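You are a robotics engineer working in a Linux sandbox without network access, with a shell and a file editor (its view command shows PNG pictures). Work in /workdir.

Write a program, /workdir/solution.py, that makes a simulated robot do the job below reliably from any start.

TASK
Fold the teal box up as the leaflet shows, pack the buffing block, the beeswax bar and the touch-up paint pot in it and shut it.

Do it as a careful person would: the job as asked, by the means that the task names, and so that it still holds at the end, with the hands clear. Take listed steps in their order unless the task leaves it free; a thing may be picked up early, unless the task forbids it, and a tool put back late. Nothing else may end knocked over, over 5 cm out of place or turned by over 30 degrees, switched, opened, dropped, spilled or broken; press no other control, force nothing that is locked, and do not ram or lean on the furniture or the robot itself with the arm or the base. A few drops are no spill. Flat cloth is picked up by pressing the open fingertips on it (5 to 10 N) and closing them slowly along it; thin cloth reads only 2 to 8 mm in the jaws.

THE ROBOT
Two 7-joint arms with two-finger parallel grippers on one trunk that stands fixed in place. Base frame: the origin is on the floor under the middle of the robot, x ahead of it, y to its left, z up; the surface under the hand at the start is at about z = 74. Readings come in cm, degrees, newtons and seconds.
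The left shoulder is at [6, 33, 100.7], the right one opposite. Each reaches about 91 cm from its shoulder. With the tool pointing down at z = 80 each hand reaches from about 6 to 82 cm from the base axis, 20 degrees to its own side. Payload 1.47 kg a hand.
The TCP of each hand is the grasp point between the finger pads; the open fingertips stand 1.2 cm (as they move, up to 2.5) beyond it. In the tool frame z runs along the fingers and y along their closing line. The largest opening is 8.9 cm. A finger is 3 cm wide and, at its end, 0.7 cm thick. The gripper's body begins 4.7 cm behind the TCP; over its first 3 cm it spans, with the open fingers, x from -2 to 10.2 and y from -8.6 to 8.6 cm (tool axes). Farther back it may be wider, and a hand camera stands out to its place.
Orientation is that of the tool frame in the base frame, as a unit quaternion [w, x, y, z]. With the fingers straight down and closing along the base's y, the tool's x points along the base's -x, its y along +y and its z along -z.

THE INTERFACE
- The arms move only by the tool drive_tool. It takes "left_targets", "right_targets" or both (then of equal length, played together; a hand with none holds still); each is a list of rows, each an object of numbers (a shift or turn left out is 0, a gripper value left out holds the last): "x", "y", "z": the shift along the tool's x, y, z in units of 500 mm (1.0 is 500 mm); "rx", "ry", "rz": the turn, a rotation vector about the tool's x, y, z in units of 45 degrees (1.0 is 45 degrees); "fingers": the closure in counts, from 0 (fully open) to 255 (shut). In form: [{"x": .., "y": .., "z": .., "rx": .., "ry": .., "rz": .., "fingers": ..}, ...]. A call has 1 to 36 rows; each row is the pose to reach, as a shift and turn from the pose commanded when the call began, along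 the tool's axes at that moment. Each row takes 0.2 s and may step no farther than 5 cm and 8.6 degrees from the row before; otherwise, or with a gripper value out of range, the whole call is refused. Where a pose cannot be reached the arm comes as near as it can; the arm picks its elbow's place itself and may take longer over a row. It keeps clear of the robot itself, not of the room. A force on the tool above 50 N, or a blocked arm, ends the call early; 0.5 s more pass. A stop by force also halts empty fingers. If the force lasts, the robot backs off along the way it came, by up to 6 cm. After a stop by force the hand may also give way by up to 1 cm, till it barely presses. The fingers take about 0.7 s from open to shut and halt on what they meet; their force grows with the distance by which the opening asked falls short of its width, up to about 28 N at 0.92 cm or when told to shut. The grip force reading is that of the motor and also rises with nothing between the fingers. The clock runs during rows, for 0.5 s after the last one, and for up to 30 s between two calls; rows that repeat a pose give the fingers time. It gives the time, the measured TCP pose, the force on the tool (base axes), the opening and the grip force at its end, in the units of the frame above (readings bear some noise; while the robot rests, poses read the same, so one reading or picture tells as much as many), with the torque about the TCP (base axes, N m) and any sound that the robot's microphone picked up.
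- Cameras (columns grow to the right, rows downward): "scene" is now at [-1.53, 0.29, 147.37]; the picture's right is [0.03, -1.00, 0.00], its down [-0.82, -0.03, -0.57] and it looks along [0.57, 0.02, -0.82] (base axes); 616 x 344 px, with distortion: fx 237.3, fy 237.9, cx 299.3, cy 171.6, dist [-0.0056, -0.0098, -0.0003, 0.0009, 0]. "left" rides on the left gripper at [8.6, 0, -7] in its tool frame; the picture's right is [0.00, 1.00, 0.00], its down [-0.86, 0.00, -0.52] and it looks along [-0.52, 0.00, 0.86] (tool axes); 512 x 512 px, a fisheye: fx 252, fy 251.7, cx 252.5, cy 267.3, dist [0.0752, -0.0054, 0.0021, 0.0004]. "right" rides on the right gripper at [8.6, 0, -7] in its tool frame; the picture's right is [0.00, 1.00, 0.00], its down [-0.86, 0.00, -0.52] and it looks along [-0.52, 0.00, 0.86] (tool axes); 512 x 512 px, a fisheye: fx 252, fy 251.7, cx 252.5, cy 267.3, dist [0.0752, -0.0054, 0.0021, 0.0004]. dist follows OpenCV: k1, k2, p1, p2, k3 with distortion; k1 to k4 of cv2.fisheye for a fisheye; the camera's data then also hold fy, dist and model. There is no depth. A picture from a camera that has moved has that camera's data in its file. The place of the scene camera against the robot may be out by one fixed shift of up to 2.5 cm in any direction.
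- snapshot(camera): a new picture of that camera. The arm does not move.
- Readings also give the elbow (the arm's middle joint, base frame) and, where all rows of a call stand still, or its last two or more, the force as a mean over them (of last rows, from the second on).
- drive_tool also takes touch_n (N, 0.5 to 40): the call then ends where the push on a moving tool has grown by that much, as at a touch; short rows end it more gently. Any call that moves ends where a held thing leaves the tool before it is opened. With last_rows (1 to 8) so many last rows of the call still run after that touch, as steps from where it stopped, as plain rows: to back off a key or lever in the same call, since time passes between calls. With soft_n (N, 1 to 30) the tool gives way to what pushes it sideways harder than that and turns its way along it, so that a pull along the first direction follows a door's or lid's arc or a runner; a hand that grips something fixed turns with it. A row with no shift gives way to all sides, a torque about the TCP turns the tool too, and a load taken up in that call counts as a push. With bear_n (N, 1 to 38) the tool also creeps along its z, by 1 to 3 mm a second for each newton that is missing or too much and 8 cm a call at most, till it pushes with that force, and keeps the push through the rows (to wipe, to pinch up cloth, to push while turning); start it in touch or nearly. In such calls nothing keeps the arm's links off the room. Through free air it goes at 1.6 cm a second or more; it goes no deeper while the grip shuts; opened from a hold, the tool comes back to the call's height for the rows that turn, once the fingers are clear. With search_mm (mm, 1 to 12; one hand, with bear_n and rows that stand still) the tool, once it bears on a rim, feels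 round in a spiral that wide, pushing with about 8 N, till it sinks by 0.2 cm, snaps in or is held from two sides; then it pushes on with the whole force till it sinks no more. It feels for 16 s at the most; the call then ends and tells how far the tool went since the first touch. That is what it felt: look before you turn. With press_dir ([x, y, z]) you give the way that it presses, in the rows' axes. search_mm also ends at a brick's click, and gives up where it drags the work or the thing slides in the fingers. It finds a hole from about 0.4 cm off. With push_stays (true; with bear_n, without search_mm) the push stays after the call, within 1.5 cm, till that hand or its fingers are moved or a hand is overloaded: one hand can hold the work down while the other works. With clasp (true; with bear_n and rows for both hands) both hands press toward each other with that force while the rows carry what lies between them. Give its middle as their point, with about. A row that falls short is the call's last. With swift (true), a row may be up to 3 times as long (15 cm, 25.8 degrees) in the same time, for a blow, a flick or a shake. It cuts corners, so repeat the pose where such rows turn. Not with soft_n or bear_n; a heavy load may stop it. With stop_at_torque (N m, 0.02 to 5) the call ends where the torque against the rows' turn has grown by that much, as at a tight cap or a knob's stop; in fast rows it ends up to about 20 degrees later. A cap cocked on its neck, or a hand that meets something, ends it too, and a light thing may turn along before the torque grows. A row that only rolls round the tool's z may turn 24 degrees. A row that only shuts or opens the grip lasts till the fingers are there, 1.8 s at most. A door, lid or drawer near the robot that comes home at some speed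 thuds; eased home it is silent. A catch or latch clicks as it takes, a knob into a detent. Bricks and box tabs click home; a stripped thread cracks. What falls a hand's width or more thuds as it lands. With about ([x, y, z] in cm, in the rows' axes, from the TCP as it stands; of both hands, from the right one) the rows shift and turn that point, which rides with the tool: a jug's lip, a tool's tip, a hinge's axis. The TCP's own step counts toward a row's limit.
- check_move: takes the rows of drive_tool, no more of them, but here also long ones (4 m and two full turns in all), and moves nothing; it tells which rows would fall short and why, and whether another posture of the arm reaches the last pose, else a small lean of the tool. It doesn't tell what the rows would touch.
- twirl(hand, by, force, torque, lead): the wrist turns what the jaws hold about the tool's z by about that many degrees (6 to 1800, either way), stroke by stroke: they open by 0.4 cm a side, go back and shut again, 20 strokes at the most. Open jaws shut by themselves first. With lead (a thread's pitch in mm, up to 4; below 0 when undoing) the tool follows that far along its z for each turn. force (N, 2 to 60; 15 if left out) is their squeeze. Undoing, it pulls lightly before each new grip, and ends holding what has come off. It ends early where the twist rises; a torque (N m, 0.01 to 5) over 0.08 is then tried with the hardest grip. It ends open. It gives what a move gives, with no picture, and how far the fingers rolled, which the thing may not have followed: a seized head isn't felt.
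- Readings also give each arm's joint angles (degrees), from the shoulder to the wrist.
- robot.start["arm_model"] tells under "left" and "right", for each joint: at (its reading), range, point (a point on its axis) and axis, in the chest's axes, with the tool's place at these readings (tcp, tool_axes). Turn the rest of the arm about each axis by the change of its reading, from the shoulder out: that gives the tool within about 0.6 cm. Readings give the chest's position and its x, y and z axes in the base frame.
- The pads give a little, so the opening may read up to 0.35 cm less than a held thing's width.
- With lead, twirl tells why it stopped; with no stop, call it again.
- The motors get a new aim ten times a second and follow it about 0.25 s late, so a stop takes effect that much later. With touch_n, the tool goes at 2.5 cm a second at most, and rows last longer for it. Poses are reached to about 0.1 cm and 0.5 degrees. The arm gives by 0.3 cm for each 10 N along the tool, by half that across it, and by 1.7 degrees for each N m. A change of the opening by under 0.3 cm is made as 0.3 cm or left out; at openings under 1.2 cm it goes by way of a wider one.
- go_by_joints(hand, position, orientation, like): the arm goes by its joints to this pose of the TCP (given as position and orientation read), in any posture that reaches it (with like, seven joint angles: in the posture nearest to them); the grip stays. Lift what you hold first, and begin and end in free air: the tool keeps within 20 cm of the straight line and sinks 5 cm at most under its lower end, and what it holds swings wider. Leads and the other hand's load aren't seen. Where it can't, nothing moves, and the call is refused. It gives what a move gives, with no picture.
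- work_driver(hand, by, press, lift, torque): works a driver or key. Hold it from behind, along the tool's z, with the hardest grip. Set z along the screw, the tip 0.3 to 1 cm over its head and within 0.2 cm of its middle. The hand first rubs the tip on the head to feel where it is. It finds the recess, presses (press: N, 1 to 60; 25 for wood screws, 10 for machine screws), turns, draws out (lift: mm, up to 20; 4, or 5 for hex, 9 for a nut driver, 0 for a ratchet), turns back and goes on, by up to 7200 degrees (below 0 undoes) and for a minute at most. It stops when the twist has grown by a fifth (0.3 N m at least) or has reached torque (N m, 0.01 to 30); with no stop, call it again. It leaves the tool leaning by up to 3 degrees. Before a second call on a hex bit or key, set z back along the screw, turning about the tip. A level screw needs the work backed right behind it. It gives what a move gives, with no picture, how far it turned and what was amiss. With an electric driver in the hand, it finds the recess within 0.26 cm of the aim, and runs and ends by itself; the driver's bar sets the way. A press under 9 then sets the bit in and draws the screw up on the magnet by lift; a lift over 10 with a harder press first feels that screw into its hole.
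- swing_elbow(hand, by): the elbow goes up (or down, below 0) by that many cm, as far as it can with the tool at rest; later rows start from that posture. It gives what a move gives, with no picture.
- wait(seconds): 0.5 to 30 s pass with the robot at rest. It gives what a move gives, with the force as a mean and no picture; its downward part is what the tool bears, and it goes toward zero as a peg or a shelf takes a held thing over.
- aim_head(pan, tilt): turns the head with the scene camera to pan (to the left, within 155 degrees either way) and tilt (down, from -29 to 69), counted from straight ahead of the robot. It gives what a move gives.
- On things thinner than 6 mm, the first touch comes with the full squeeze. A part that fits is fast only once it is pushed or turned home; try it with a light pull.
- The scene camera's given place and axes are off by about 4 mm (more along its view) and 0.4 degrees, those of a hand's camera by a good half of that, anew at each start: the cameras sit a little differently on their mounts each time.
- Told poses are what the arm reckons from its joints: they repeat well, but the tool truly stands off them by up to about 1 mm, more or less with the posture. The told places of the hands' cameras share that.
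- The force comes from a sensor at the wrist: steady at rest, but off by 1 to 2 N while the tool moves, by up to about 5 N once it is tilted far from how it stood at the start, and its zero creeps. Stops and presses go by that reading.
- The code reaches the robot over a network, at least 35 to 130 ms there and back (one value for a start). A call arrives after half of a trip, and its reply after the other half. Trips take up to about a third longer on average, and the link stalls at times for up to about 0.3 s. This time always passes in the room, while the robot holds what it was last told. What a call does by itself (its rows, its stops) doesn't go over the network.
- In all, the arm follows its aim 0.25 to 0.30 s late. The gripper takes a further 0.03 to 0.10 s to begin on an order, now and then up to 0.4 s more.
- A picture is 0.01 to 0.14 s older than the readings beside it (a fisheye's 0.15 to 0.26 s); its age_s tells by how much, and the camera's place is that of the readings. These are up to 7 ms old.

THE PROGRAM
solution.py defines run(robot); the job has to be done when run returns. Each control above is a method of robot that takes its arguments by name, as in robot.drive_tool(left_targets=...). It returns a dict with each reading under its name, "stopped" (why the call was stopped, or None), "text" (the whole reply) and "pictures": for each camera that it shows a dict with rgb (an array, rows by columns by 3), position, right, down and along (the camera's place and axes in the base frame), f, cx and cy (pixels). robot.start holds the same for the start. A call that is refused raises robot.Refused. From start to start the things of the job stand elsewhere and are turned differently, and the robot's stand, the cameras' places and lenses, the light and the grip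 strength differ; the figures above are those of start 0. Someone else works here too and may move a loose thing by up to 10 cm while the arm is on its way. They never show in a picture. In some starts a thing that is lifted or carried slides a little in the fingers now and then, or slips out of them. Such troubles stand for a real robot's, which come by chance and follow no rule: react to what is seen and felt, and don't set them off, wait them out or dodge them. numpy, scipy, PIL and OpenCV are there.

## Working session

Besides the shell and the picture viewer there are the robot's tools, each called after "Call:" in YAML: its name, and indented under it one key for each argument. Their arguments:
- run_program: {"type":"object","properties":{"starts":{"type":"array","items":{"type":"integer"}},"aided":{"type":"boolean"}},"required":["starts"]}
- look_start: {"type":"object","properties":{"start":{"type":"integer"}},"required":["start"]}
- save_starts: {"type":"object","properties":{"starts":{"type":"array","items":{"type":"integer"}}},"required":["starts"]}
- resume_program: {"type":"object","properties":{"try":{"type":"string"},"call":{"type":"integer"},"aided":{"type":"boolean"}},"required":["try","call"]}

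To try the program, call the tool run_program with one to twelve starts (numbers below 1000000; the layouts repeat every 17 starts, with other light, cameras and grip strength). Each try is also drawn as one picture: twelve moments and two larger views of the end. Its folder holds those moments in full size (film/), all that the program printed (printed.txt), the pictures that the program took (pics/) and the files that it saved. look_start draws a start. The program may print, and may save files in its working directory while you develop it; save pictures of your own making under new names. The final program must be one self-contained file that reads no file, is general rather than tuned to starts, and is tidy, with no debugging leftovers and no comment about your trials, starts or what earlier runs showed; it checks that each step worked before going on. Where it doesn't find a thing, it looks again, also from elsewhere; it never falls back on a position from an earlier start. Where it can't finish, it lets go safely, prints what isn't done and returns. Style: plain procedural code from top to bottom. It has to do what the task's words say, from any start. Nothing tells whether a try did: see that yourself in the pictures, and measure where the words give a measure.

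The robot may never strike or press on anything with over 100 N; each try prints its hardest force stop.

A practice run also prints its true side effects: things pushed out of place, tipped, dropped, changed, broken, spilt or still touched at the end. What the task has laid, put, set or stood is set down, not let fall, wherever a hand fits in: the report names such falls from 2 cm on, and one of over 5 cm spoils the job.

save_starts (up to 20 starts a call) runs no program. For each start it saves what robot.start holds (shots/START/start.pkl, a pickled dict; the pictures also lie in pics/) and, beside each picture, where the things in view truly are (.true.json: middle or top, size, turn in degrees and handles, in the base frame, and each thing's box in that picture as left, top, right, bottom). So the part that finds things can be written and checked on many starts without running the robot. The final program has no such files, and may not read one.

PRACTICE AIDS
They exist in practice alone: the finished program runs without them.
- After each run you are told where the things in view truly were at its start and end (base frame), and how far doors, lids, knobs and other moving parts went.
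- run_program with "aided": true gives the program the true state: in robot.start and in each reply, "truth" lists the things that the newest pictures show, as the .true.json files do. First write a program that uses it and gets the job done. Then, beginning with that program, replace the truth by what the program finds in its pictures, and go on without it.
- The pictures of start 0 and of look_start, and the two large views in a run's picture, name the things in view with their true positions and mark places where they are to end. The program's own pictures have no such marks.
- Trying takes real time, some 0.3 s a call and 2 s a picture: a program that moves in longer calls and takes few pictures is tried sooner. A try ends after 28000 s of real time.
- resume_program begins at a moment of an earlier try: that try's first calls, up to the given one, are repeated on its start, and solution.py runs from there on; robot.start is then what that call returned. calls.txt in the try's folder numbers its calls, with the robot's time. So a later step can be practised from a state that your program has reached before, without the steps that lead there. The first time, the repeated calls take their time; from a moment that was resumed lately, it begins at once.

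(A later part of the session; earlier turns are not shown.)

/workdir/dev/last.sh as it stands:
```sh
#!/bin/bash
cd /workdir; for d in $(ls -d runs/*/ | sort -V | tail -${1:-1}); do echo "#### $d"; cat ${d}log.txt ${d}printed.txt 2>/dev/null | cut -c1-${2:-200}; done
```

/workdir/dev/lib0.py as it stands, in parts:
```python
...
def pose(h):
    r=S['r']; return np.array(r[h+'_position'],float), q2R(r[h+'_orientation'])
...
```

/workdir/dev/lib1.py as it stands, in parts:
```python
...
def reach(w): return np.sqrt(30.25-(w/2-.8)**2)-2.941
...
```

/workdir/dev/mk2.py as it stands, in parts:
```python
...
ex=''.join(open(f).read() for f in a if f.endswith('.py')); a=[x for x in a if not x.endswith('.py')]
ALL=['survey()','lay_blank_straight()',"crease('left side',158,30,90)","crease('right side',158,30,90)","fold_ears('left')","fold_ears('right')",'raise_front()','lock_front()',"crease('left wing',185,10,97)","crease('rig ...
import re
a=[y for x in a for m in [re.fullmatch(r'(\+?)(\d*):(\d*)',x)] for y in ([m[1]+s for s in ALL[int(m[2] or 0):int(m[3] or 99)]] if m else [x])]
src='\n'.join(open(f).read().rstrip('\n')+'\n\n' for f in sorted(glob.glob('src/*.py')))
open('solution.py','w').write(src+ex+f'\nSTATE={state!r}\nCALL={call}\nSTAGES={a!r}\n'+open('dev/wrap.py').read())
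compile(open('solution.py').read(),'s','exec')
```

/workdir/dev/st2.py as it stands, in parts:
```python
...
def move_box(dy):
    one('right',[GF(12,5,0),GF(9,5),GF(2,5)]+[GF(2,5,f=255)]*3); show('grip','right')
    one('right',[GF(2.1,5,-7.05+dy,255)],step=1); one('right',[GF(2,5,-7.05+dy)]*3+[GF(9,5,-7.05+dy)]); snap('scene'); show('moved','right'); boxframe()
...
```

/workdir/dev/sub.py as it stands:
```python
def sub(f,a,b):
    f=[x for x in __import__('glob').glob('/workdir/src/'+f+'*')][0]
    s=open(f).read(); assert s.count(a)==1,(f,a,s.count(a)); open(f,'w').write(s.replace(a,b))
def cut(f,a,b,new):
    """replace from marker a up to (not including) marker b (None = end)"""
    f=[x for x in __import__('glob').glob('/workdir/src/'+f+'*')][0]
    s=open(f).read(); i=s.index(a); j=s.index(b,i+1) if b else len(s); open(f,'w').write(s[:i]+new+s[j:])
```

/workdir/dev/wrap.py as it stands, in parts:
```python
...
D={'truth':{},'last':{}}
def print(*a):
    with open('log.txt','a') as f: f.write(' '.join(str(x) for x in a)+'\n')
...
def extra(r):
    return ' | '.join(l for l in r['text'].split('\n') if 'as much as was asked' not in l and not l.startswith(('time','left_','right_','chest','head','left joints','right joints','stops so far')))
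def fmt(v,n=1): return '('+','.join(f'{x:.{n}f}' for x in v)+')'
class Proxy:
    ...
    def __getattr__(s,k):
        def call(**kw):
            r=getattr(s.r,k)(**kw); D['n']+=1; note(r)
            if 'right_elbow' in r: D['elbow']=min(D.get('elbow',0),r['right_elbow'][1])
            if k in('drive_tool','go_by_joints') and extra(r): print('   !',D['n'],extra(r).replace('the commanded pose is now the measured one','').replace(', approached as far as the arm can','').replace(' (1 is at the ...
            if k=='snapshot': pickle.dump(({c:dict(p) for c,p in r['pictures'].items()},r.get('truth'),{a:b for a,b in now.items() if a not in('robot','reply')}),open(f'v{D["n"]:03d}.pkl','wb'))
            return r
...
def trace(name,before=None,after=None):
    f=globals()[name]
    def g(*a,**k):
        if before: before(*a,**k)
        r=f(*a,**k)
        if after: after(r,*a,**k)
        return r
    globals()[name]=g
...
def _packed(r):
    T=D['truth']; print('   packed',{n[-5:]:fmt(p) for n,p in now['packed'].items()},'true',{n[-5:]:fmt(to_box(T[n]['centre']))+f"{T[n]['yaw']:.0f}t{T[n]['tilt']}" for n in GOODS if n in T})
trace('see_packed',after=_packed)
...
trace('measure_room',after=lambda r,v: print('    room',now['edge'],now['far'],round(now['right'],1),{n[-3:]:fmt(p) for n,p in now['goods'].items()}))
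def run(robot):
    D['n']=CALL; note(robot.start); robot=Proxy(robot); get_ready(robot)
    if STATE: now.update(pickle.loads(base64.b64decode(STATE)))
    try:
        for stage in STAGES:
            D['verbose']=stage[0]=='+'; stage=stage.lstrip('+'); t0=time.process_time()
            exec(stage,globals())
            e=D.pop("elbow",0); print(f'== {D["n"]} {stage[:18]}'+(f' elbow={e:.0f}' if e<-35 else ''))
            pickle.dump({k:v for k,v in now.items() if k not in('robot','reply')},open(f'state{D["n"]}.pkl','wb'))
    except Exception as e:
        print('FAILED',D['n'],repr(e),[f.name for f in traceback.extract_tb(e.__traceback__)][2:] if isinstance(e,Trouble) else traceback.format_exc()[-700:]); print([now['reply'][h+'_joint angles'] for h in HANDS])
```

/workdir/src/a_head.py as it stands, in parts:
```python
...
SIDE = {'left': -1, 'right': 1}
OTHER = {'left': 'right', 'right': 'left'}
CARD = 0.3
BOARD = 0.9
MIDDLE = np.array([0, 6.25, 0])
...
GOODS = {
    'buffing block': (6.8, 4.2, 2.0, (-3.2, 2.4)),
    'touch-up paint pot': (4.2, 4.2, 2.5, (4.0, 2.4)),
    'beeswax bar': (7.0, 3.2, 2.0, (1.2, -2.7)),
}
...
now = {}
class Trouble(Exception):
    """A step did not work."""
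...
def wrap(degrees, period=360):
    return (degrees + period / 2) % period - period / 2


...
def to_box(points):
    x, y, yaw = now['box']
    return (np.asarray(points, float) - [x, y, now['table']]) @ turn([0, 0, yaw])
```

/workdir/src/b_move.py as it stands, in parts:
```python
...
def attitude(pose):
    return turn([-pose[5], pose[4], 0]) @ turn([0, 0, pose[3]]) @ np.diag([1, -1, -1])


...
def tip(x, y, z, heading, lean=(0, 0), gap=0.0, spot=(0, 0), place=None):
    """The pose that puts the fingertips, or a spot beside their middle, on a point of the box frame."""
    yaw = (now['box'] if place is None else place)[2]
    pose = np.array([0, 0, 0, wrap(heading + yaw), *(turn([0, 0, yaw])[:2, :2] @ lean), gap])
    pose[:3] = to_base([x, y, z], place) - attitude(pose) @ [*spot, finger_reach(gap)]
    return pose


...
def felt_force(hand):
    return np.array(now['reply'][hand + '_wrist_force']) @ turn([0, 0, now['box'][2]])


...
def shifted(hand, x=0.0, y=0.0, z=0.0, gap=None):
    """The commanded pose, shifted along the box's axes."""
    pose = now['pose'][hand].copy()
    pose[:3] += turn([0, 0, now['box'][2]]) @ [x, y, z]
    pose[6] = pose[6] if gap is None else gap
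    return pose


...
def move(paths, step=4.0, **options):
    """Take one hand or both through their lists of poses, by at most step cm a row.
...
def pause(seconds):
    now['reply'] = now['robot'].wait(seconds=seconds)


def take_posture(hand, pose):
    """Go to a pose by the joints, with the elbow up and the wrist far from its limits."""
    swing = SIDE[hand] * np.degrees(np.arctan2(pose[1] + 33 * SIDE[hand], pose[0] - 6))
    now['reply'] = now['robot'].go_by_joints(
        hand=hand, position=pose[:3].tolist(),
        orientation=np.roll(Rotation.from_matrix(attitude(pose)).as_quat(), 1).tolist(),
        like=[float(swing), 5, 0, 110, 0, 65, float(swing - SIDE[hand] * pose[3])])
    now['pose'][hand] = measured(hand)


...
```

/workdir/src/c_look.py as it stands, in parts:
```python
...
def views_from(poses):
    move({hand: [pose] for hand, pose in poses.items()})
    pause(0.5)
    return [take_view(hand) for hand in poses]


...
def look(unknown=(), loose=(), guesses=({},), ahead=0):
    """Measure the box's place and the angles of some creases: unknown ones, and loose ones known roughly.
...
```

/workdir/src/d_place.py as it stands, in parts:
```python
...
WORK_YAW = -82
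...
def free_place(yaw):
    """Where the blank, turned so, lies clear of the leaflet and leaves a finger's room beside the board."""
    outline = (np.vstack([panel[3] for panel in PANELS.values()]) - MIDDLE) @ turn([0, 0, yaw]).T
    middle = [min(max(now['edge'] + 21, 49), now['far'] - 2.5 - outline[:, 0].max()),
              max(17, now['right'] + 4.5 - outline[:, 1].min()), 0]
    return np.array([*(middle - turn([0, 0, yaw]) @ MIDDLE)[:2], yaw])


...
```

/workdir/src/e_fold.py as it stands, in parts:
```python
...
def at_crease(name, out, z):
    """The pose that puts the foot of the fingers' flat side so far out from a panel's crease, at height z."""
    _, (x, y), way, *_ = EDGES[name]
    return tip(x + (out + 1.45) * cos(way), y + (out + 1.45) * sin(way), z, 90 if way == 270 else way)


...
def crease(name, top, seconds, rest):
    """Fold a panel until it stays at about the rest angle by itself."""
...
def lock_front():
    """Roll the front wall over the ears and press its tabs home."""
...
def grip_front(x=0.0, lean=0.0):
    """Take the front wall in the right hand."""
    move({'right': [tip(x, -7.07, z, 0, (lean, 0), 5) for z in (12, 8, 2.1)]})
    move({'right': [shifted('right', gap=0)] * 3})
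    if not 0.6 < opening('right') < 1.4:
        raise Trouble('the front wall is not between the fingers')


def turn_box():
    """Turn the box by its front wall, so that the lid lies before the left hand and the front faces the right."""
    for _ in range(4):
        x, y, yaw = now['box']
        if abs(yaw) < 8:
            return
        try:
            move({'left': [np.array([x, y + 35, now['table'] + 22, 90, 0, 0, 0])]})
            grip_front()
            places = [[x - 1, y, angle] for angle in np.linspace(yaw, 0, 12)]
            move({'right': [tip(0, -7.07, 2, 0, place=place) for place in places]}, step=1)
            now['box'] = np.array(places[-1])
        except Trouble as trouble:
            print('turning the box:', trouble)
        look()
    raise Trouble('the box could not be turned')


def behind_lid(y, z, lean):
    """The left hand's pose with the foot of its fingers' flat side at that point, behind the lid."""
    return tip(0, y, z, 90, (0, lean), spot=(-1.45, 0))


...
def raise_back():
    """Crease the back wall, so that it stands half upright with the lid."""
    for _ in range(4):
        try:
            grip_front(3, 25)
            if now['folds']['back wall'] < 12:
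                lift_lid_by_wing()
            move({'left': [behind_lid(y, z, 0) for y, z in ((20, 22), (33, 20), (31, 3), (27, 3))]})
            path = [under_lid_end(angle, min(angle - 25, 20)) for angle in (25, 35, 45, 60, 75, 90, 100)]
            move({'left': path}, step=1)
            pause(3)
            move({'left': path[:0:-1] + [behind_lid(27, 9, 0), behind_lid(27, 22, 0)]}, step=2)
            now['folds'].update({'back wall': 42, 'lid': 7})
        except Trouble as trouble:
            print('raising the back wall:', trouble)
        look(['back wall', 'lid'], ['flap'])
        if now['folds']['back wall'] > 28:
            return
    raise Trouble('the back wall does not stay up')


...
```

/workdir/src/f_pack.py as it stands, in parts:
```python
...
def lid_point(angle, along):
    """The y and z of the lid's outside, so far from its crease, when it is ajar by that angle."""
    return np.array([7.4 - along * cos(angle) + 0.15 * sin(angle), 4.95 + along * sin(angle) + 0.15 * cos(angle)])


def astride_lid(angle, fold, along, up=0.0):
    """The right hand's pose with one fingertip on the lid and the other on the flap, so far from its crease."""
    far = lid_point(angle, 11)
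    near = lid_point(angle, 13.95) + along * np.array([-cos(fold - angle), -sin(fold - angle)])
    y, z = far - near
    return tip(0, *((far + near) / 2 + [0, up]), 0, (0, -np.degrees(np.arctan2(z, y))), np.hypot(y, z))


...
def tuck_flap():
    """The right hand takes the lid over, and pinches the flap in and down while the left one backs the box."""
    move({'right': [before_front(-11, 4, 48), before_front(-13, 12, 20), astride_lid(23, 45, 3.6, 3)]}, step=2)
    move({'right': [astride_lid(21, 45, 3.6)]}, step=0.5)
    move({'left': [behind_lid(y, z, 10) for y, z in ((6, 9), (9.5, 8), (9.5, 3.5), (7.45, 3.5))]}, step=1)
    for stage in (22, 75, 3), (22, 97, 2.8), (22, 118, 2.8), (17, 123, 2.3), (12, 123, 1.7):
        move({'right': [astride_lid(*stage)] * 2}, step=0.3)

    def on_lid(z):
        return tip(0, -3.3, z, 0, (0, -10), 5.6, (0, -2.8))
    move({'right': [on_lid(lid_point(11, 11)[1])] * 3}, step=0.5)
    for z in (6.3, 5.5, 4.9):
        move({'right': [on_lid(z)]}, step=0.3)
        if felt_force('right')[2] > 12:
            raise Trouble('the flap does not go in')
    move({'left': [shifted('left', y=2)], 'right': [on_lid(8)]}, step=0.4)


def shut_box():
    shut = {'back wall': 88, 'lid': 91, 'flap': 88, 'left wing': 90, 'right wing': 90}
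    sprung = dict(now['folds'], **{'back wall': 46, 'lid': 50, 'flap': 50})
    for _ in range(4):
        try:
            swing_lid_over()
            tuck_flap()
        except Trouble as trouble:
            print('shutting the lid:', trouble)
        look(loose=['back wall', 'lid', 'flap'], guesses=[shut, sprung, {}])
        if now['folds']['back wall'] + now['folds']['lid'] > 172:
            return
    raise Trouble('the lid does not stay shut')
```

```bash
cd /workdir; cat > /tmp/e.py <<'EOF'
import sys; sys.path.insert(0,'dev')
from sub import *
cut('f_',"    move({'left': [behind_lid(y, z, 10)","def shut_box",'''    move({'left': [behind_lid(y, z, 6) for y, z in ((6, 9), (9.5, 8), (9.5, 4.1), (7.4, 4.1))]}, step=1)
    for stage in (22, 75, 3), (22, 97, 2.8), (22, 116, 2.8), (17, 120, 2.3), (12, 120, 1.7):
        move({'right': [astride_lid(*stage)] * 2}, step=0.3)
    for angle, gap, lean in (9, 3.1, 22), (7, 3.7, 12), (5, 4.4, 5), (2, 5.2, 5), (-1, 5.2, 5):
        move({'right': [tip(0, *lid_point(angle, 11), 0, (0, -lean), gap, (0, -gap / 2))] * 2}, step=0.3)
        if felt_force('right')[2] > 12:
            raise Trouble('the flap does not go in')
    move({'left': [shifted('left', y=2)], 'right': [shifted('right', z=3)]}, step=0.4)


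''')
EOF
python3 /tmp/e.py; cat > dev/t_kin.py <<'EOF'
import glob,sys
for f in sorted(glob.glob('/workdir/src/*.py')): exec(open(f).read())
sys.path.insert(0,'/workdir/dev'); import kin
np.set_printoptions(precision=1,suppress=True,linewidth=200)
now.update(table=74.,box=np.array([42.1,17.5,-80.2]))
def solve(h,pose,j3=0):
    sw=SIDE[h]*np.degrees(np.arctan2(pose[1]+33*SIDE[h],pose[0]-6))
    q0=np.array([sw,5,j3,110,0,65,sw-SIDE[h]*pose[3]])
    return kin.ik(h,pose[:3],attitude(pose),q0,pull=lambda q:np.eye(7)[2]*(j3-q[2])*.5,it=120)
def segdist(a,b,c,d):
    s=np.linspace(0,1,15)[:,None]; return np.linalg.norm((a+s*(b-a))[:,None]-(c+s*(d-c))[None],axis=2).min()
if __name__=='__main__':
    for z in (15,12,6,1): print(z,solve('right',tip(4,20.3,z,0,(12,0))))
    for q,h in (([38.6,28.1,-55.2,101.5,37.1,69.7,60.5],'left'),([60.0,46.2,-43.4,71.5,43.4,71.0,103.3],'right')): print(h,kin.fk(h,q)[0][[3,4,6,7]].ravel())
    now['box']=np.array([42.5,16,-81.3])
    for jl in (-55,-25,0,25,50):
      for jr in (-43,0,25):
        ql,_=solve('left',tip(0,4.2,.3,90,(0,15)),jl); qr,_=solve('right',at_crease('front wall',3.4,9.3),jr)
        L,R=kin.fk('left',ql)[0],kin.fk('right',qr)[0]
        print(jl,jr,'elbows',L[3],R[3],[round(segdist(L[i],L[j],R[k],R[l]),1) for i,j in ((3,4),(4,6),(6,7)) for k,l in ((3,4),(4,6),(6,7))])
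EOF
python3 dev/t_kin.py
```

```text
15 (array([ 36.5,  63.6,   4.5,  30.3,   6.3,  80.3, 117.9]), np.float64(0.0769928738880346))
12 (array([ 36.7,  65.1,   3.9,  32.3,   6.9,  77. , 117.2]), np.float64(0.054518289584888746))
6 (array([ 37.5,  85.1,   7.2,   4.9,   3.2,  84.2, 118. ]), np.float64(0.021330382052511455))
1 (array([ 36.2,  70.7,   5.5,  39.6,   5.8,  64.2, 115.5]), np.float64(0.015018465890999226))
left [ 21.5  26.1 125.1  53.6  37.4 116.4  60.2  39.  106.1  60.1  35.9  91.4]
right [ 21.  -14.2 118.2  53.   -0.1 115.1  60.3   3.7 105.9  60.2   6.9  91.3]
-55 -43 elbows [ 17.2  15.4 121.9] [  7.3 -20.4 127.6] [np.float64(12.8), np.float64(11.6), np.float64(11.8), np.float64(25.1), np.float64(16.8), np.float64(16.8), np.float64(34.4), np.float64(23.5), np.float64(19.4)]
-55 0 elbows [ 17.2  15.4 121.9] [ 11.8 -23.2 128.2] [np.float64(13.4), np.float64(11.7), np.float64(11.8), np.float64(24.6), np.float64(16.8), np.float64(16.8), np.float64(33.9), np.float64(23.5), np.float64(19.4)]
-55 25 elbows [ 17.2  15.4 121.9] [ 14.1 -24.5 128. ] [np.float64(13.6), np.float64(11.7), np.float64(11.8), np.float64(24.3), np.float64(16.8), np.float64(16.8), np.float64(33.6), np.float64(23.5), np.float64(19.4)]
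-25 -43 elbows [ 19.9  23.2 125.1] [  7.3 -20.4 127.6] [np.float64(18.5), np.float64(15.0), np.float64(15.0), np.float64(26.0), np.float64(17.5), np.float64(17.5), np.float64(34.4), np.float64(23.5), np.float64(19.4)]
-25 0 elbows [ 19.9  23.2 125.1] [ 11.8 -23.2 128.2] [np.float64(18.9), np.float64(15.0), np.float64(15.0), np.float64(25.6), np.float64(17.5), np.float64(17.5), np.float64(33.9), np.float64(23.5), np.float64(19.4)]
-25 25 elbows [ 19.9  23.2 125.1] [ 14.1 -24.5 128. ] [np.float64(19.0), np.float64(15.0), np.float64(15.0), np.float64(25.3), np.float64(17.5), np.float64(17.5), np.float64(33.6), np.float64(23.5), np.float64(19.4)]
0 -43 elbows [ 21.4  27.8 125.6] [  7.3 -20.4 127.6] [np.float64(21.5), np.float64(16.7), np.float64(16.7), np.float64(26.8), np.float64(18.3), np.float64(18.3), np.float64(34.4), np.float64(23.5), np.float64(19.4)]
0 0 elbows [ 21.4  27.8 125.6] [ 11.8 -23.2 128.2] [np.float64(21.8), np.float64(16.7), np.float64(16.7), np.float64(26.5), np.float64(18.3), np.float64(18.3), np.float64(33.9), np.float64(23.5), np.float64(19.4)]
0 25 elbows [ 21.4  27.8 125.6] [ 14.1 -24.5 128. ] [np.float64(21.9), np.float64(16.7), np.float64(16.7), np.float64(26.2), np.float64(18.3), np.float64(18.3), np.float64(33.6), np.float64(23.5), np.float64(19.4)]
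25 -43 elbows [ 23.   32.4 125.2] [  7.3 -20.4 127.6] [np.float64(24.3), np.float64(18.3), np.float64(18.3), np.float64(27.9), np.float64(19.3), np.float64(19.3), np.float64(34.4), np.float64(23.5), np.float64(19.4)]
25 0 elbows [ 23.   32.4 125.2] [ 11.8 -23.2 128.2] [np.float64(24.5), np.float64(18.3), np.float64(18.3), np.float64(27.6), np.float64(19.3), np.float64(19.3), np.float64(33.9), np.float64(23.5), np.float64(19.4)]
25 25 elbows [ 23.   32.4 125.2] [ 14.1 -24.5 128. ] [np.float64(24.5), np.float64(18.3), np.float64(18.3), np.float64(27.3), np.float64(19.3), np.float64(19.3), np.float64(33.6), np.float64(23.5), np.float64(19.4)]
50 -43 elbows [ 24.9  38.9 122.9] [  7.3 -20.4 127.6] [np.float64(27.8), np.float64(20.5), np.float64(20.5), np.float64(29.6), np.float64(20.8), np.float64(20.8), np.float64(34.4), np.float64(23.5), np.float64(19.4)]
50 0 elbows [ 24.9  38.9 122.9] [ 11.8 -23.2 128.2] [np.float64(27.9), np.float64(20.5), np.float64(20.5), np.float64(29.3), np.float64(20.8), np.float64(20.8), np.float64(33.9), np.float64(23.5), np.float64(19.4)]
50 25 elbows [ 24.9  38.9 122.9] [ 14.1 -24.5 128. ] [np.float64(27.8), np.float64(20.5), np.float64(20.5), np.float64(29.1), np.float64(20.8), np.float64(20.8), np.float64(33.6), np.float64(23.5), np.float64(19.4)]
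```

```bash
cd /workdir; cat > /tmp/e.py <<'EOF'
import sys; sys.path.insert(0,'dev')
from sub import *
sub('b_','''    """Go to a pose by the joints, with the elbow up and the wrist far from its limits."""''','''    """Go to a pose by the joints, with the elbow up, clear of the other arm, and the wrist far from its limits."""''')
sub('b_',"like=[float(swing), 5, 0, 110, 0, 65, float(swing - SIDE[hand] * pose[3])])","like=[float(swing - ELBOW_OUT[hand]), 5, ELBOW_OUT[hand], 110, 0, 65, float(swing - SIDE[hand] * pose[3])])")
sub('a_',"CARD = 0.3\n","ELBOW_OUT = {'left': 20, 'right': 0}\nCARD = 0.3\n")
sub('c_look',"""    pause(0.5)
""","""    for hand, pose in poses.items():
        if abs(now['reply'][hand + '_joint angles'][2] - ELBOW_OUT[hand]) > 20:
            take_posture(hand, pose)
    pause(0.5)
""")
cut('e_','def turn_box','def behind_lid','''def move_box(goal):
    """Slide and turn the box by its front wall to a place where the next step is within reach."""
    for _ in range(4):
        if np.all(np.abs(now['box'] - goal) < [2, 2, 6]):
            return
        try:
            move({'left': [np.array([goal[0], goal[1] + 35, now['table'] + 26, 90, 0, 0, 0])]})
            grip_front()
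            move({'right': [tip(0, -7.07, 2, 0, place=place) for place in np.linspace(now['box'], goal, 12)]}, step=1)
            now['box'] = np.array(goal, float)
        except Trouble as trouble:
            print('moving the box:', trouble)
        look()
    raise Trouble('the box could not be moved')


''')
sub('e_',"""    lock_front()
    for hand""","""    lock_front()
    y = free_place(WORK_YAW)[1]
    move_box([35, y, WORK_YAW])
    for hand""")
sub('e_',"    turn_box()\n","    move_box([max(40, now['edge'] + 11), y, 0])\n")
s=open('dev/mk2.py').read()
s=s.replace("'lock_front()',\"crease('left wing',185,10,97)\"","'lock_front()',\"move_box([35,free_place(WORK_YAW)[1],WORK_YAW]);crease('left wing',185,10,97)\"").replace("'turn_box()'","\"move_box([max(40,now['edge']+11),free_place(WORK_YAW)[1],0])\"")
open('dev/mk2.py','w').write(s)
s=open('dev/wrap.py').read()
s=s.replace("def run(robot):","""trace('take_posture',before=lambda h,p: D.update(q=now['reply'][h+'_joint angles']),after=lambda r,h,p: D.get('post') and print('    posture',h,fmt(D['q'],0),fmt(now['reply'][h+'_joint angles'],0)))
def run(robot):""")
open('dev/wrap.py','w').write(s)
EOF
python3 /tmp/e.py; python3 dev/mk2.py 069_start3@53 "D['both']=1;D['post']=1" +2:3 "D['both']=0" 3:14 "D['both']=1" +14:
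```

```text
runs/069_start3 53
```

Call:
resume_program:
  try: "runs/069_start3"
  call: 53
  aided: true

```text
start 3: the program ran to its end; ended at 734 s after 287 calls; force stops 0; side effects: none; picture: runs/071_start3/film.png
truly, at the start (base frame, cm): teal box middle [53.0, 18.4, 74.1], turned -86.0 degrees; buffing block middle [67.5, -8.2, 75.9], turned 83.0 degrees; teal box inside top [53.1, 18.4, 74.3], turned -86.0 degrees; beeswax bar middle [59.6, -7.8, 75.9], turned 94.0 degrees; touch-up paint pot middle [51.6, -7.5, 76.1], turned 88.0 degrees; small goods board middle [59.6, -7.8, 74.4], turned 88.0 degrees; teal box right front ear middle [43.7, 6.7, 74.1], turned to -0.0 degrees (shut 90.0, open 0.0); teal box right side middle [53.7, 7.3, 74.1], turned to 0.0 degrees (shut 90.0, open 0.0); teal box inner wall middle [37.7, 17.4, 74.1], turned to 0.0 degrees (shut 90.0, open 0.0); teal box wall top middle [40.4, 17.6, 74.1], turned to -0.0 degrees (shut 90.0, open 0.0); teal box front wall middle [43.2, 17.7, 74.1], turned to -0.0 degrees (shut 90.0, open 0.0); teal box left front ear middle [42.3, 28.8, 74.1], turned to -0.0 degrees (shut 90.0, open 0.0); teal box right back ear middle [63.4, 8.0, 74.1], turned to 0.0 degrees (shut 90.0, open 0.0); teal box left side middle [52.3, 29.4, 74.1], turned to 0.0 degrees (shut 90.0, open 0.0); teal box back wall middle [62.8, 19.0, 74.1], turned to -0.0 degrees (shut 90.0, open 0.0); teal box right lid wing middle [73.0, 9.6, 74.1], turned to 0.0 degrees (shut 90.0, open 0.0)
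truly, at the end (base frame, cm): teal box wall top middle [40.0, 12.2, 79.0], turned to 85.1 degrees (shut 90.0, open 0.0); teal box lid middle [40.0, 20.0, 78.8], turned to 93.5 degrees (shut 90.0, open 0.0); teal box lid flap middle [40.0, 13.0, 76.8], turned to 86.2 degrees (shut 90.0, open 0.0); teal box inner wall middle [40.0, 12.6, 76.6], turned to 94.0 degrees (shut 90.0, open 0.0); teal box front wall middle [40.0, 11.8, 76.6], turned to 89.4 degrees (shut 90.0, open 0.0); teal box left lid wing middle [32.0, 19.8, 77.0], turned to 94.0 degrees (shut 90.0, open 0.0); teal box right side middle [48.6, 19.2, 76.6], turned to 91.1 degrees (shut 90.0, open 0.0); teal box left side middle [31.4, 19.3, 76.6], turned to 91.4 degrees (shut 90.0, open 0.0); teal box back wall middle [40.1, 26.8, 76.6], turned to 87.5 degrees (shut 90.0, open 0.0); small goods board middle [59.6, -7.8, 74.4], turned 88.0 degrees
truly, parts that move: teal box right front ear turns from 90 (shut) to 0 (open) degrees: -0 at the start, -49.4 to 170.1 on the way, 89.6 at the end; teal box right side turns from 90 (shut) to 0 (open) degrees: 0 at the start, -0.1 to 151.8 on the way, 91.1 at the end; teal box inner wall turns from 90 (shut) to 0 (open) degrees: 0 at the start, 0 to 109.4 on the way, 94 at the end; teal box wall top turns from 90 (shut) to 0 (open) degrees: -0 at the start, -0 to 98.9 on the way, 85.1 at the end; teal box front wall turns from 90 (shut) to 0 (open) degrees: -0 at the start, -0 to 90.5 on the way, 89.4 at the end; teal box left front ear turns from 90 (shut) to 0 (open) degrees: -0 at the start, -51.3 to 170.6 on the way, 89.6 at the end; teal box right back ear turns from 90 (shut) to 0 (open) degrees: 0 at the start, -49.3 to 172 on the way, 89.5 at the end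; teal box left side turns from 90 (shut) to 0 (open) degrees: 0 at the start, 0 to 152.4 on the way, 91.4 at the end
```

```bash
cd /workdir; dev/last.sh 1 150
```

```text
#### runs/071_start3/
== 53 D['both']=1;D['pos
 59 hold       off=(-0.4,0.0,0.1),-0.1,t0 r:(3.5,0.3,0.5)F(5,-1,26)
 60 lift_edge  off=(-0.4,0.0,0.1),-0.1,t0 l:(-15.9,-0.0,-0.0)F(0,-1,3) r:(3.5,0.3,0.5)F(5,-1,26)
 61 lift_edge  off=(-0.3,0.1,0.1),-0.1,t0 l:(-15.1,-0.0,-0.0)F(-23,-1,6) r:(3.7,0.4,0.5)F(8,-2,27)
 62 lift_edge  LS=56 l:(-12.8,-0.1,4.0)F(-12,-5,10) r:(4.0,0.4,0.5)F(12,-3,29)
 63 overfold   LS=146 LF=-25 LB=-25 l:(-7.3,0.1,2.1)F(-10,-3,14) r:(4.0,0.4,0.5)F(12,-2,29)
 65 overfold   LS=91 LF=-28 LB=-28 l:(-14.9,-0.0,3.0)F(-0,0,-0) r:(3.9,0.5,0.5)F(10,-2,28)
    posture left (7,-3,-15,129,14,56,74) (-11,-3,2,129,15,56,73)
 71 look 0.99 LS~93/91 LF~-28/-28 LB~-27/-28
== 71 crease('left side'
== 71 D['both']=0
 88 look 0.99 RS~91/91 RF~-26/-26 RB~-25/-26 RS=91 RF=-26 RB=-26
== 88 crease('right side
105 look 0.98 LF~90/90 LB~92/91 LS~93/92 LF=90 LB=91
== 105 fold_ears('left')
    posture left (-10,-14,-1,141,14,56,71) (-39,-16,27,141,23,58,64)
124 look 0.98 RF~90/90 RB~96/92 RS~92/91 RF=90 RB=92
== 124 fold_ears('right')
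139 look 0.89 FW~20/21 WT~8/11 IW~5/0 FW=21 WT=11
== 139 raise_front()
   ! 150 stopped in row 3 (right hand): the held thing left the tool;  (-2,1,3) (-0,0,-0)
   ! 153 stopped in row 3 (right hand): the held thing left the tool;  (-2,1,3) (-1,-0,0)
    posture right (58,30,-23,89,25,58,115) (39,28,0,90,11,55,124)
168 look 0.98 FW~89/90 FW=90 WT=79 IW=100
172 look 0.97 
   ! 174 heard: click, click (-1,0,-0) (-0,0,0)
== 174 lock_front()
184 look 0.83  WT=84 IW=95
201 look 0.84 LW~105/103 LW=103
== 201 move_box([35,free_
217 look 0.86 RW~103/103 RW=103
== 217 crease('right wing
227 look 0.98 
== 227 move_box([max(40,n
245 look 1.00 FL~65/62 FL=62
== 245 crease('flap',115,
260 look 0.98 BW~34/43 LID~20/8 FL~61/62 BW=43 LID=8 LW=94
== 260 raise_back()
263 find buffing block (67.6,-8.2,82.5) true (67.5,-8.2,75.9,83.0,0.0)
279 look 0.97 
   packed {'block': '(-3.0,2.3,177.5)'} true {'block': '(-3.0,2.4,1.3)0t0', 't pot': '(11.8,-27.1,2.1)88t0', 'x bar': '(19.8,-27.4,1.9)94t0'}
282 find touch-up paint pot (51.6,-7.6,0.0) true (51.6,-7.5,76.1,88.0,0.0)
298 look 0.97 
   packed {'t pot': '(3.9,2.3,0.4)', 'block': '(-3.0,2.3,180.4)'} true {'block': '(-3.0,2.4,1.3)0t0', 't pot': '(3.9,2.4,1.5)87t0', 'x bar': '(19.7,-2
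301 find beeswax bar (59.5,-7.9,94.0) true (59.6,-7.8,75.9,94.0,0.0)
317 look 0.93 
   packed {'x bar': '(1.2,-2.6,0.0)', 't pot': '(3.9,2.4,0.5)', 'block': '(-3.1,2.6,1.5)'} true {'block': '(-3.1,2.7,1.3)2t0', 't pot': '(3.9,2.4,1.5)
== 317 pack_goods()
== 317 D['both']=1
318 swing_lid_ l:(-0.2,19.6,21.6)F(-0,0,0) r:(0.1,-8.1,2.5)F(0,-0,0)
319 swing_lid_ l:(-0.1,28.5,9.0)F(-0,-0,-0) r:(0.0,-8.1,2.5)F(0,-0,-0)
320 swing_lid_ LID=12 l:(-0.0,9.3,15.2)F(-1,1,-0) r:(0.0,-8.1,2.5)F(-0,-0,-0)
321 swing_lid_ BW=91 LID=62 off=(0.0,-0.4,0.1),0.5,t0 l:(0.1,5.2,6.3)F(0,1,3) r:(0.0,-8.2,2.5)F(0,-2,-1)
322 tuck_flap  off=(0.0,-0.4,0.1),0.5,t0 l:(0.0,5.2,6.2)F(-0,1,3) r:(0.0,-5.7,12.3)F(-0,-1,-0)o=6.12
323 tuck_flap  LID=67 off=(0.0,-0.3,0.1),0.5,t0 l:(-0.0,5.1,6.1)F(-1,0,-0) r:(0.0,-5.8,8.9)F(-0,-0,1)o=6.12
324 tuck_flap  off=(0.0,-0.3,0.1),0.5,t0 l:(-0.0,8.9,4.0)F(-0,0,-0) r:(0.0,-5.8,8.9)F(-1,-0,1)o=6.12
325 tuck_flap  FL=76 off=(-0.1,-0.3,0.1),-0.5,t0 l:(-0.0,8.9,4.0)F(-0,-0,-0) r:(0.0,-5.1,8.6)F(-1,-1,1)o=4.76
326 tuck_flap  BW=88 LID=70 FL=95 off=(-0.1,-0.2,0.1),-0.5,t0 l:(-0.0,8.9,4.0)F(-0,3,-0) r:(0.0,-4.5,8.5)F(-0,-2,1)o=3.68
327 tuck_flap  FL=112 off=(-0.1,-0.2,0.1),0.5,t0 l:(-0.0,9.0,4.0)F(-1,4,-0) r:(0.1,-4.1,8.4)F(-1,-3,1)o=3.13
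328 tuck_flap  LID=75 FL=114 off=(0.0,-0.2,0.1),0.5,t0 l:(-0.0,9.0,4.0)F(-0,4,0) r:(0.0,-4.4,7.7)F(-1,-4,2)o=2.67
329 tuck_flap  LID=80 FL=108 off=(-0.1,-0.2,0.1),-0.5,t0 l:(-0.0,9.0,4.0)F(-0,5,-0) r:(0.0,-4.7,6.9)F(-1,-5,3)o=2.67
330 tuck_flap  LID=82 FL=94 off=(-0.1,-0.2,0.1),-0.5,t0 l:(-0.0,8.9,4.0)F(-0,3,-0) r:(0.1,-5.0,6.2)F(-0,-3,1)o=3.16
331 tuck_flap  LID=85 FL=92 off=(-0.1,-0.5,0.1),-0.5,t0 l:(0.0,8.9,4.0)F(-0,-0,-0) r:(-0.0,-5.3,6.1)F(-0,0,1)o=3.77
332 tuck_flap  RB=90 LID=88 off=(-0.1,-0.5,0.1),0.5,t0 l:(-0.0,8.9,4.0)F(-0,-0,0) r:(0.0,-5.8,5.9)F(-0,0,1)o=4.44
333 tuck_flap  LID=90 FL=89 off=(-0.1,-0.5,0.1),0.5,t0 l:(-0.0,8.9,4.0)F(-0,-0,-0) r:(0.0,-6.2,5.3)F(-0,0,1)o=5.28
334 tuck_flap  LID=94 FL=86 off=(-0.1,-0.5,0.1),0.5,t0 l:(-0.0,8.9,4.0)F(-0,0,0) r:(0.0,-6.2,4.7)F(0,0,1)o=5.28
335 tuck_flap  off=(-0.1,-0.5,0.1),0.5,t0 l:(-0.0,10.8,4.0)F(-0,-0,0) r:(-0.0,-6.2,7.7)F(-0,-0,-0)o=5.25
340 look 0.99 BW~86/88 LID~91/94 FL~89/86
== 340 shut_box()
```

```bash
cd /workdir; python3 - <<'EOF'
import sys; sys.path.insert(0,'dev')
from sub import *
sub('e_',"look(['back wall', 'lid'], ['flap'])","look(['back wall'], ['lid', 'flap'])")
s=open('dev/wrap.py').read()
s=s.replace("if k in('drive_tool','go_by_joints') and extra(r):","if k in('drive_tool','go_by_joints') and extra(r) and (D.get('verbose') or not('left the tool' in extra(r) and 'pinch_front' in str(traceback.extract_stack()))):")
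s=s.replace("""{n[-5:]:fmt(p) for n,p in now['packed'].items()},'true',{n[-5:]:fmt(to_box(T[n]['centre']))+f"{T[n]['yaw']:.0f}t{T[n]['tilt']}" for n in GOODS if n in T})""",
"""' '.join(n[-3:]+fmt(p,0) for n,p in now['packed'].items()),'true',' '.join(n[-3:]+fmt(to_box(T[n]['centre']),0)+(f"t{T[n]['tilt']}" if T[n]['tilt'] else '') for n in GOODS if n in T))""")
s=s.replace("""e=D.pop("elbow",0); print(f'== {D["n"]} {stage[:18]}'+(f' elbow={e:.0f}' if e<-35 else ''))""","""e=D.pop("elbow",0); print(f'== {D["n"]} {stage[:7]} {fmt(now["box"],0)}'+(f' elbow={e:.0f}' if e<-38 else ''))""")
open('dev/wrap.py','w').write(s)
EOF
python3 dev/mk2.py 0:
```

```text
(no output)
```

Call:
run_program:
  starts: [2,5,6,7]
  aided: true

```text
start 2: the program ran to its end; ended at 754 s after 356 calls; force stops 0; side effects: none; picture: runs/072_start2/film.png
truly, at the start (base frame, cm): teal box middle [46.1, 13.7, 74.1], turned 19.0 degrees; buffing block middle [50.9, -14.7, 75.9], turned -95.0 degrees; teal box inside top [46.1, 13.8, 74.3], turned 19.0 degrees; beeswax bar middle [58.9, -14.8, 75.9], turned -84.0 degrees; touch-up paint pot middle [66.9, -14.8, 76.1], turned -90.0 degrees; small goods board middle [58.9, -14.8, 74.4], turned -90.0 degrees; teal box back wall middle [43.0, 23.0, 74.1], turned to -0.0 degrees (shut 90.0, open 0.0); teal box left side middle [35.6, 10.1, 74.1], turned to 0.0 degrees (shut 90.0, open 0.0); teal box left back ear middle [32.5, 19.4, 74.1], turned to 0.0 degrees (shut 90.0, open 0.0); teal box right side middle [56.6, 17.2, 74.1], turned to 0.0 degrees (shut 90.0, open 0.0); teal box right back ear middle [53.5, 26.5, 74.1], turned to 0.0 degrees (shut 90.0, open 0.0); teal box lid middle [40.0, 31.8, 74.1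], turned to 0.0 degrees (shut 90.0, open 0.0); teal box front wall middle [49.3, 4.4, 74.1], turned to -0.0 degrees (shut 90.0, open 0.0); teal box inner wall middle [51.0, -0.8, 74.1], turned to 0.0 degrees (shut 90.0, open 0.0); teal box left lid wing middle [30.4, 28.9, 74.1], turned to 0.0 degrees (shut 90.0, open 0.0); teal box left front ear middle [38.9, 0.7, 74.1], turned to -0.0 degrees (shut 90.0, open 0.0)
truly, at the end (base frame, cm): teal box wall top middle [39.8, 8.5, 79.0], turned to 84.4 degrees (shut 90.0, open 0.0); teal box lid middle [39.8, 16.3, 78.8], turned to 93.8 degrees (shut 90.0, open 0.0); teal box lid flap middle [39.8, 9.4, 76.7], turned to 85.9 degrees (shut 90.0, open 0.0); teal box inner wall middle [39.8, 8.9, 76.7], turned to 94.7 degrees (shut 90.0, open 0.0); teal box front wall middle [39.8, 8.2, 76.6], turned to 89.4 degrees (shut 90.0, open 0.0); teal box right side middle [48.5, 15.6, 76.6], turned to 90.1 degrees (shut 90.0, open 0.0); teal box left side middle [31.2, 15.7, 76.6], turned to 91.3 degrees (shut 90.0, open 0.0); teal box back wall middle [39.9, 23.1, 76.6], turned to 87.5 degrees (shut 90.0, open 0.0); small goods board middle [58.9, -14.8, 74.4], turned -90.0 degrees
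truly, parts that move: teal box back wall turns from 90 (shut) to 0 (open) degrees: -0 at the start, -0.1 to 90.5 on the way, 87.5 at the end; teal box left side turns from 90 (shut) to 0 (open) degrees: 0 at the start, -0.1 to 152.3 on the way, 91.3 at the end; teal box left back ear turns from 90 (shut) to 0 (open) degrees: 0 at the start, -50.8 to 172 on the way, 89.5 at the end; teal box right side turns from 90 (shut) to 0 (open) degrees: 0 at the start, -0.1 to 150.2 on the way, 90.1 at the end; teal box right back ear turns from 90 (shut) to 0 (open) degrees: 0 at the start, -43.3 to 172 on the way, 89.4 at the end; teal box lid turns from 90 (shut) to 0 (open) degrees: 0 at the start, -1.1 to 93.8 on the way, 93.8 at the end; teal box front wall turns from 90 (shut) to 0 (open) degrees: -0 at the start, -0.1 to 90.6 on the way, 89.4 at the end; teal box inner wall turns from 90 (shut) to 0 (open) degrees: 0 at the start, -1.6 to 108.8 on the way, 94.7 at the end

start 5: the program ran to its end; ended at 768 s after 376 calls; force stops 0; side effects: none; picture: runs/072_start5/film.png
truly, at the start (base frame, cm): teal box middle [51.9, 8.8, 74.1], turned -82.0 degrees; buffing block middle [55.2, -26.8, 75.9], turned -26.0 degrees; teal box inside top [52.0, 8.9, 74.3], turned -82.0 degrees; beeswax bar middle [58.0, -19.4, 75.9], turned -15.0 degrees; touch-up paint pot middle [60.8, -11.9, 76.1], turned -21.0 degrees; teal box left front ear middle [40.4, 18.4, 74.1], turned to -0.0 degrees (shut 90.0, open 0.0); teal box front wall middle [42.1, 7.5, 74.1], turned to -0.0 degrees (shut 90.0, open 0.0); teal box wall top middle [39.4, 7.1, 74.1], turned to -0.0 degrees (shut 90.0, open 0.0); teal box left side middle [50.3, 19.8, 74.1],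 turned to 0.0 degrees (shut 90.0, open 0.0); teal box inner wall middle [36.7, 6.7, 74.1], turned to 0.0 degrees (shut 90.0, open 0.0); small goods board middle [58.0, -19.4, 74.4], turned -21.0 degrees; teal box right front ear middle [43.5, -3.5, 74.1], turned to -0.0 degrees (shut 90.0, open 0.0); teal box left back ear middle [60.0, 21.1, 74.1], turned to 0.0 degrees (shut 90.0, open 0.0); teal box back wall middle [61.6, 10.2, 74.1], turned to -0.0 degrees (shut 90.0, open 0.0); teal box right side middle [53.4, -2.1, 74.1], turned to 0.0 degrees (shut 90.0, open 0.0); teal box right back ear middle [63.1, -0.8, 74.1], turned to 0.0 degrees (shut 90.0, open 0.0)
truly, at the end (base frame, cm): teal box wall top middle [40.7, 8.1, 79.0], turned to 84.7 degrees (shut 90.0, open 0.0); teal box lid middle [40.6, 15.9, 79.0], turned to 92.2 degrees (shut 90.0, open 0.0); teal box lid flap middle [40.7, 8.9, 77.1], turned to 87.3 degrees (shut 90.0, open 0.0); teal box front wall middle [40.7, 7.8, 76.6], turned to 89.4 degrees (shut 90.0, open 0.0); teal box left lid wing middle [32.5, 15.5, 77.2], turned to 93.7 degrees (shut 90.0, open 0.0); teal box left side middle [32.0, 15.1, 76.6], turned to 90.2 degrees (shut 90.0, open 0.0); teal box right side middle [49.3, 15.3, 76.6], turned to 89.8 degrees (shut 90.0, open 0.0); teal box back wall middle [40.6, 22.7, 76.6], turned to 87.4 degrees (shut 90.0, open 0.0); small goods board middle [58.0, -19.4, 74.4], turned -21.0 degrees
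truly, parts that move: teal box left front ear turns from 90 (shut) to 0 (open) degrees: -0 at the start, -51.9 to 167 on the way, 89.6 at the end; teal box front wall turns from 90 (shut) to 0 (open) degrees: -0 at the start, -0.1 to 90.5 on the way, 89.4 at the end; teal box wall top turns from 90 (shut) to 0 (open) degrees: -0 at the start, -0 to 98.4 on the way, 84.7 at the end; teal box left side turns from 90 (shut) to 0 (open) degrees: 0 at the start, 0 to 152.6 on the way, 90.2 at the end; teal box inner wall turns from 90 (shut) to 0 (open) degrees: 0 at the start, -1.7 to 99.2 on the way, 94.4 at the end; teal box right front ear turns from 90 (shut) to 0 (open) degrees: -0 at the start, -37.6 to 166.9 on the way, 89.6 at the end; teal box left back ear turns from 90 (shut) to 0 (open) degrees: 0 at the start, -51.9 to 172 on the way, 89.6 at the end; teal box back wall turns from 90 (shut) to 0 (open) degrees: -0 at the start, -0.2 to 90.5 on the way, 87.4 at the end

start 6: the program ran to its end; ended at 573 s after 264 calls; force stops 0; side effects: none; picture: runs/072_start6/film.png
truly, at the start (base frame, cm): teal box middle [46.0, 11.5, 74.1], turned -83.0 degrees; buffing block middle [47.4, -20.8, 75.9], turned 70.0 degrees; teal box inside top [46.1, 11.5, 74.3], turned -83.0 degrees; beeswax bar middle [39.6, -18.7, 75.9], turned 81.0 degrees; touch-up paint pot middle [31.9, -16.7, 76.1], turned 75.0 degrees; small goods board middle [39.6, -18.7, 74.4], turned 75.0 degrees; teal box front wall middle [36.2, 10.3, 74.1], turned to -0.0 degrees (shut 90.0, open 0.0); teal box wall top middle [33.5, 10.0, 74.1], turned to -0.0 degrees (shut 90.0, open 0.0); teal box inner wall middle [30.8, 9.6, 74.1], turned to 0.0 degrees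 (shut 90.0, open 0.0); teal box right front ear middle [37.4, -0.7, 74.1], turned to -0.0 degrees (shut 90.0, open 0.0); teal box left front ear middle [34.7, 21.2, 74.1], turned to -0.0 degrees (shut 90.0, open 0.0); teal box right side middle [47.3, 0.5, 74.1], turned to 0.0 degrees (shut 90.0, open 0.0); teal box left side middle [44.6, 22.5, 74.1], turned to 0.0 degrees (shut 90.0, open 0.0); teal box back wall middle [55.7, 12.7, 74.1], turned to -0.0 degrees (shut 90.0, open 0.0); teal box right back ear middle [57.0, 1.8, 74.1], turned to 0.0 degrees (shut 90.0, open 0.0); teal box left back ear middle [54.3, 23.7, 74.1], turned to 0.0 degrees (shut 90.0, open 0.0)
truly, at the end (base frame, cm): teal box middle [39.9, 16.2, 74.1], turned 0.0 degrees; buffing block middle [36.5, 18.6, 75.3], turned 0.0 degrees; teal box inside top [39.9, 16.4, 74.3], turned 0.0 degrees; beeswax bar middle [39.6, -18.7, 75.9], turned 81.0 degrees; touch-up paint pot middle [31.9, -16.7, 76.1], turned 75.0 degrees; teal box lid flap middle [40.0, 35.2, 89.9], turned to 60.6 degrees (shut 90.0, open 0.0); teal box lid middle [40.0, 31.6, 82.7], turned to 7.9 degrees (shut 90.0, open 0.0); teal box left lid wing middle [31.9, 30.4, 84.1], turned to 93.9 degrees (shut 90.0, open 0.0); teal box right lid wing middle [47.8, 30.3, 84.1], turned to 102.9 degrees (shut 90.0, open 0.0); small goods board middle [39.6, -18.7, 74.4], turned 75.0 degrees; teal box back wall middle [39.9, 25.4, 75.8], turned to 42.5 degrees (shut 90.0, open 0.0); teal box left back ear middle [34.0, 23.3, 76.5], turned to 90.6 degrees (shut 90.0, open 0.0); teal box right back ear middle [45.8, 23.2, 76.5], turned to 90.9 degrees (shut 90.0, open 0.0); teal box wall top middle [39.9, 9.1, 79.0], turned to 85.4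 degrees (shut 90.0, open 0.0); teal box front wall middle [39.9, 8.8, 76.6], turned to 89.4 degrees (shut 90.0, open 0.0); teal box inner wall middle [39.9, 9.5, 76.6], turned to 93.7 degrees (shut 90.0, open 0.0)
truly, parts that move: teal box front wall turns from 90 (shut) to 0 (open) degrees: -0 at the start, -0 to 90.5 on the way, 89.4 at the end; teal box wall top turns from 90 (shut) to 0 (open) degrees: -0 at the start, -0 to 98.9 on the way, 85.4 at the end; teal box inner wall turns from 90 (shut) to 0 (open) degrees: 0 at the start, 0 to 109.3 on the way, 93.7 at the end; teal box right front ear turns from 90 (shut) to 0 (open) degrees: -0 at the start, -52.2 to 171.1 on the way, 89.6 at the end; teal box left front ear turns from 90 (shut) to 0 (open) degrees: -0 at the start, -46.5 to 170 on the way, 89.6 at the end; teal box right side turns from 90 (shut) to 0 (open) degrees: 0 at the start, 0 to 152.6 on the way, 91.4 at the end; teal box left side turns from 90 (shut) to 0 (open) degrees: 0 at the start, 0 to 151.1 on the way, 90.7 at the end; teal box back wall turns from 90 (shut) to 0 (open) degrees: -0 at the start, -0.3 to 42.7 on the way, 42.5 at the end

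start 7: the program ran to its end; ended at 1006 s after 451 calls; force stops 0; side effects: none; picture: runs/072_start7/film.png
truly, at the start (base frame, cm): teal box middle [46.7, 4.6, 74.1], turned 87.0 degrees; buffing block middle [31.2, -17.7, 75.9], turned -140.0 degrees; teal box inside top [46.5, 4.6, 74.3], turned 87.0 degrees; beeswax bar middle [36.8, -23.4, 75.9], turned -129.0 degrees; touch-up paint pot middle [42.4, -29.1, 76.1], turned -135.0 degrees; teal box back wall middle [36.8, 5.2, 74.1], turned to -0.0 degrees (shut 90.0, open 0.0); teal box left back ear middle [36.2, -5.8, 74.1], turned to 0.0 degrees (shut 90.0, open 0.0); teal box lid middle [27.6, 5.7, 74.1], turned to -0.0 degrees (shut 90.0, open 0.0); teal box left front ear middle [56.0, -7.0, 74.1], turned to -0.0 degrees (shut 90.0, open 0.0); teal box left side middle [46.0, -6.4, 74.1], turned to 0.0 degrees (shut 90.0, open 0.0); teal box right back ear middle [37.6, 16.2, 74.1], turned to 0.0 degrees (shut 90.0, open 0.0); teal box left lid wing middle [26.7, -4.2, 74.1], turned to 0.0 degrees (shut 90.0, open 0.0); teal box right side middle [47.3, 15.7, 74.1], turned to 0.0 degrees (shut 90.0, open 0.0); teal box right lid wing middle [27.9, 15.8, 74.1], turned to 0.0 degrees (shut 90.0, open 0.0); teal box front wall middle [56.5, 4.0, 74.1], turned to -0.0 degrees (shut 90.0, open 0.0); small goods board middle [36.8, -23.4, 74.4], turned -135.0 degrees
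truly, at the end (base frame, cm): teal box middle [40.3, 2.3, 74.1], turned 2.0 degrees; buffing block middle [37.1, 3.0, 75.3], turned -158.0 degrees; teal box inside top [40.3, 2.5, 74.3], turned 2.0 degrees; beeswax bar middle [41.5, -0.3, 75.3], turned -175.0 degrees; touch-up paint pot middle [44.1, 3.7, 75.5], turned -149.0 degrees; teal box lid flap middle [40.0, 10.7, 89.7], turned to 87.4 degrees (shut 90.0, open 0.0); teal box lid middle [39.9, 13.4, 83.0], turned to 72.2 degrees (shut 90.0, open 0.0); teal box right lid wing middle [47.8, 11.9, 83.1], turned to 103.1 degrees (shut 90.0, open 0.0); teal box left lid wing middle [32.2, 11.3, 83.1], turned to 103.1 degrees (shut 90.0, open 0.0); teal box wall top middle [40.6, -4.8, 79.0], turned to 85.1 degrees (shut 90.0, open 0.0); teal box inner wall middle [40.6, -4.4, 76.6], turned to 94.0 degrees (shut 90.0, open 0.0); teal box front wall middle [40.6, -5.1, 76.6], turned to 89.4 degrees (shut 90.0, open 0.0); teal box left side middle [31.6, 2.0, 76.6], turned to 88.9 degrees (shut 90.0, open 0.0); teal box right side middle [49.0, 2.6, 76.6], turned to 88.9 degrees (shut 90.0, open 0.0); teal box back wall middle [40.0, 11.9, 75.1], turned to 23.7 degrees (shut 90.0, open 0.0); teal box right back ear middle [46.2, 9.0, 76.6], turned to 103.0 degrees (shut 90.0, open 0.0)
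truly, parts that move: teal box back wall turns from 90 (shut) to 0 (open) degrees: -0 at the start, -0.2 to 55.5 on the way, 23.7 at the end; teal box left back ear turns from 90 (shut) to 0 (open) degrees: 0 at the start, -47.6 to 172 on the way, 103 at the end; teal box lid turns from 90 (shut) to 0 (open) degrees: -0 at the start, -1.2 to 119.5 on the way, 72.2 at the end; teal box left front ear turns from 90 (shut) to 0 (open) degrees: -0 at the start, -47.6 to 168.8 on the way, 89.6 at the end; teal box left side turns from 90 (shut) to 0 (open) degrees: 0 at the start, -0.1 to 151.4 on the way, 88.9 at the end; teal box right back ear turns from 90 (shut) to 0 (open) degrees: 0 at the start, -45.5 to 172 on the way, 103 at the end; teal box left lid wing turns from 90 (shut) to 0 (open) degrees: 0 at the start, 0 to 172 on the way, 103.1 at the end; teal box right side turns from 90 (shut) to 0 (open) degrees: 0 at the start, -0.1 to 150.8 on the way, 88.9 at the end
```

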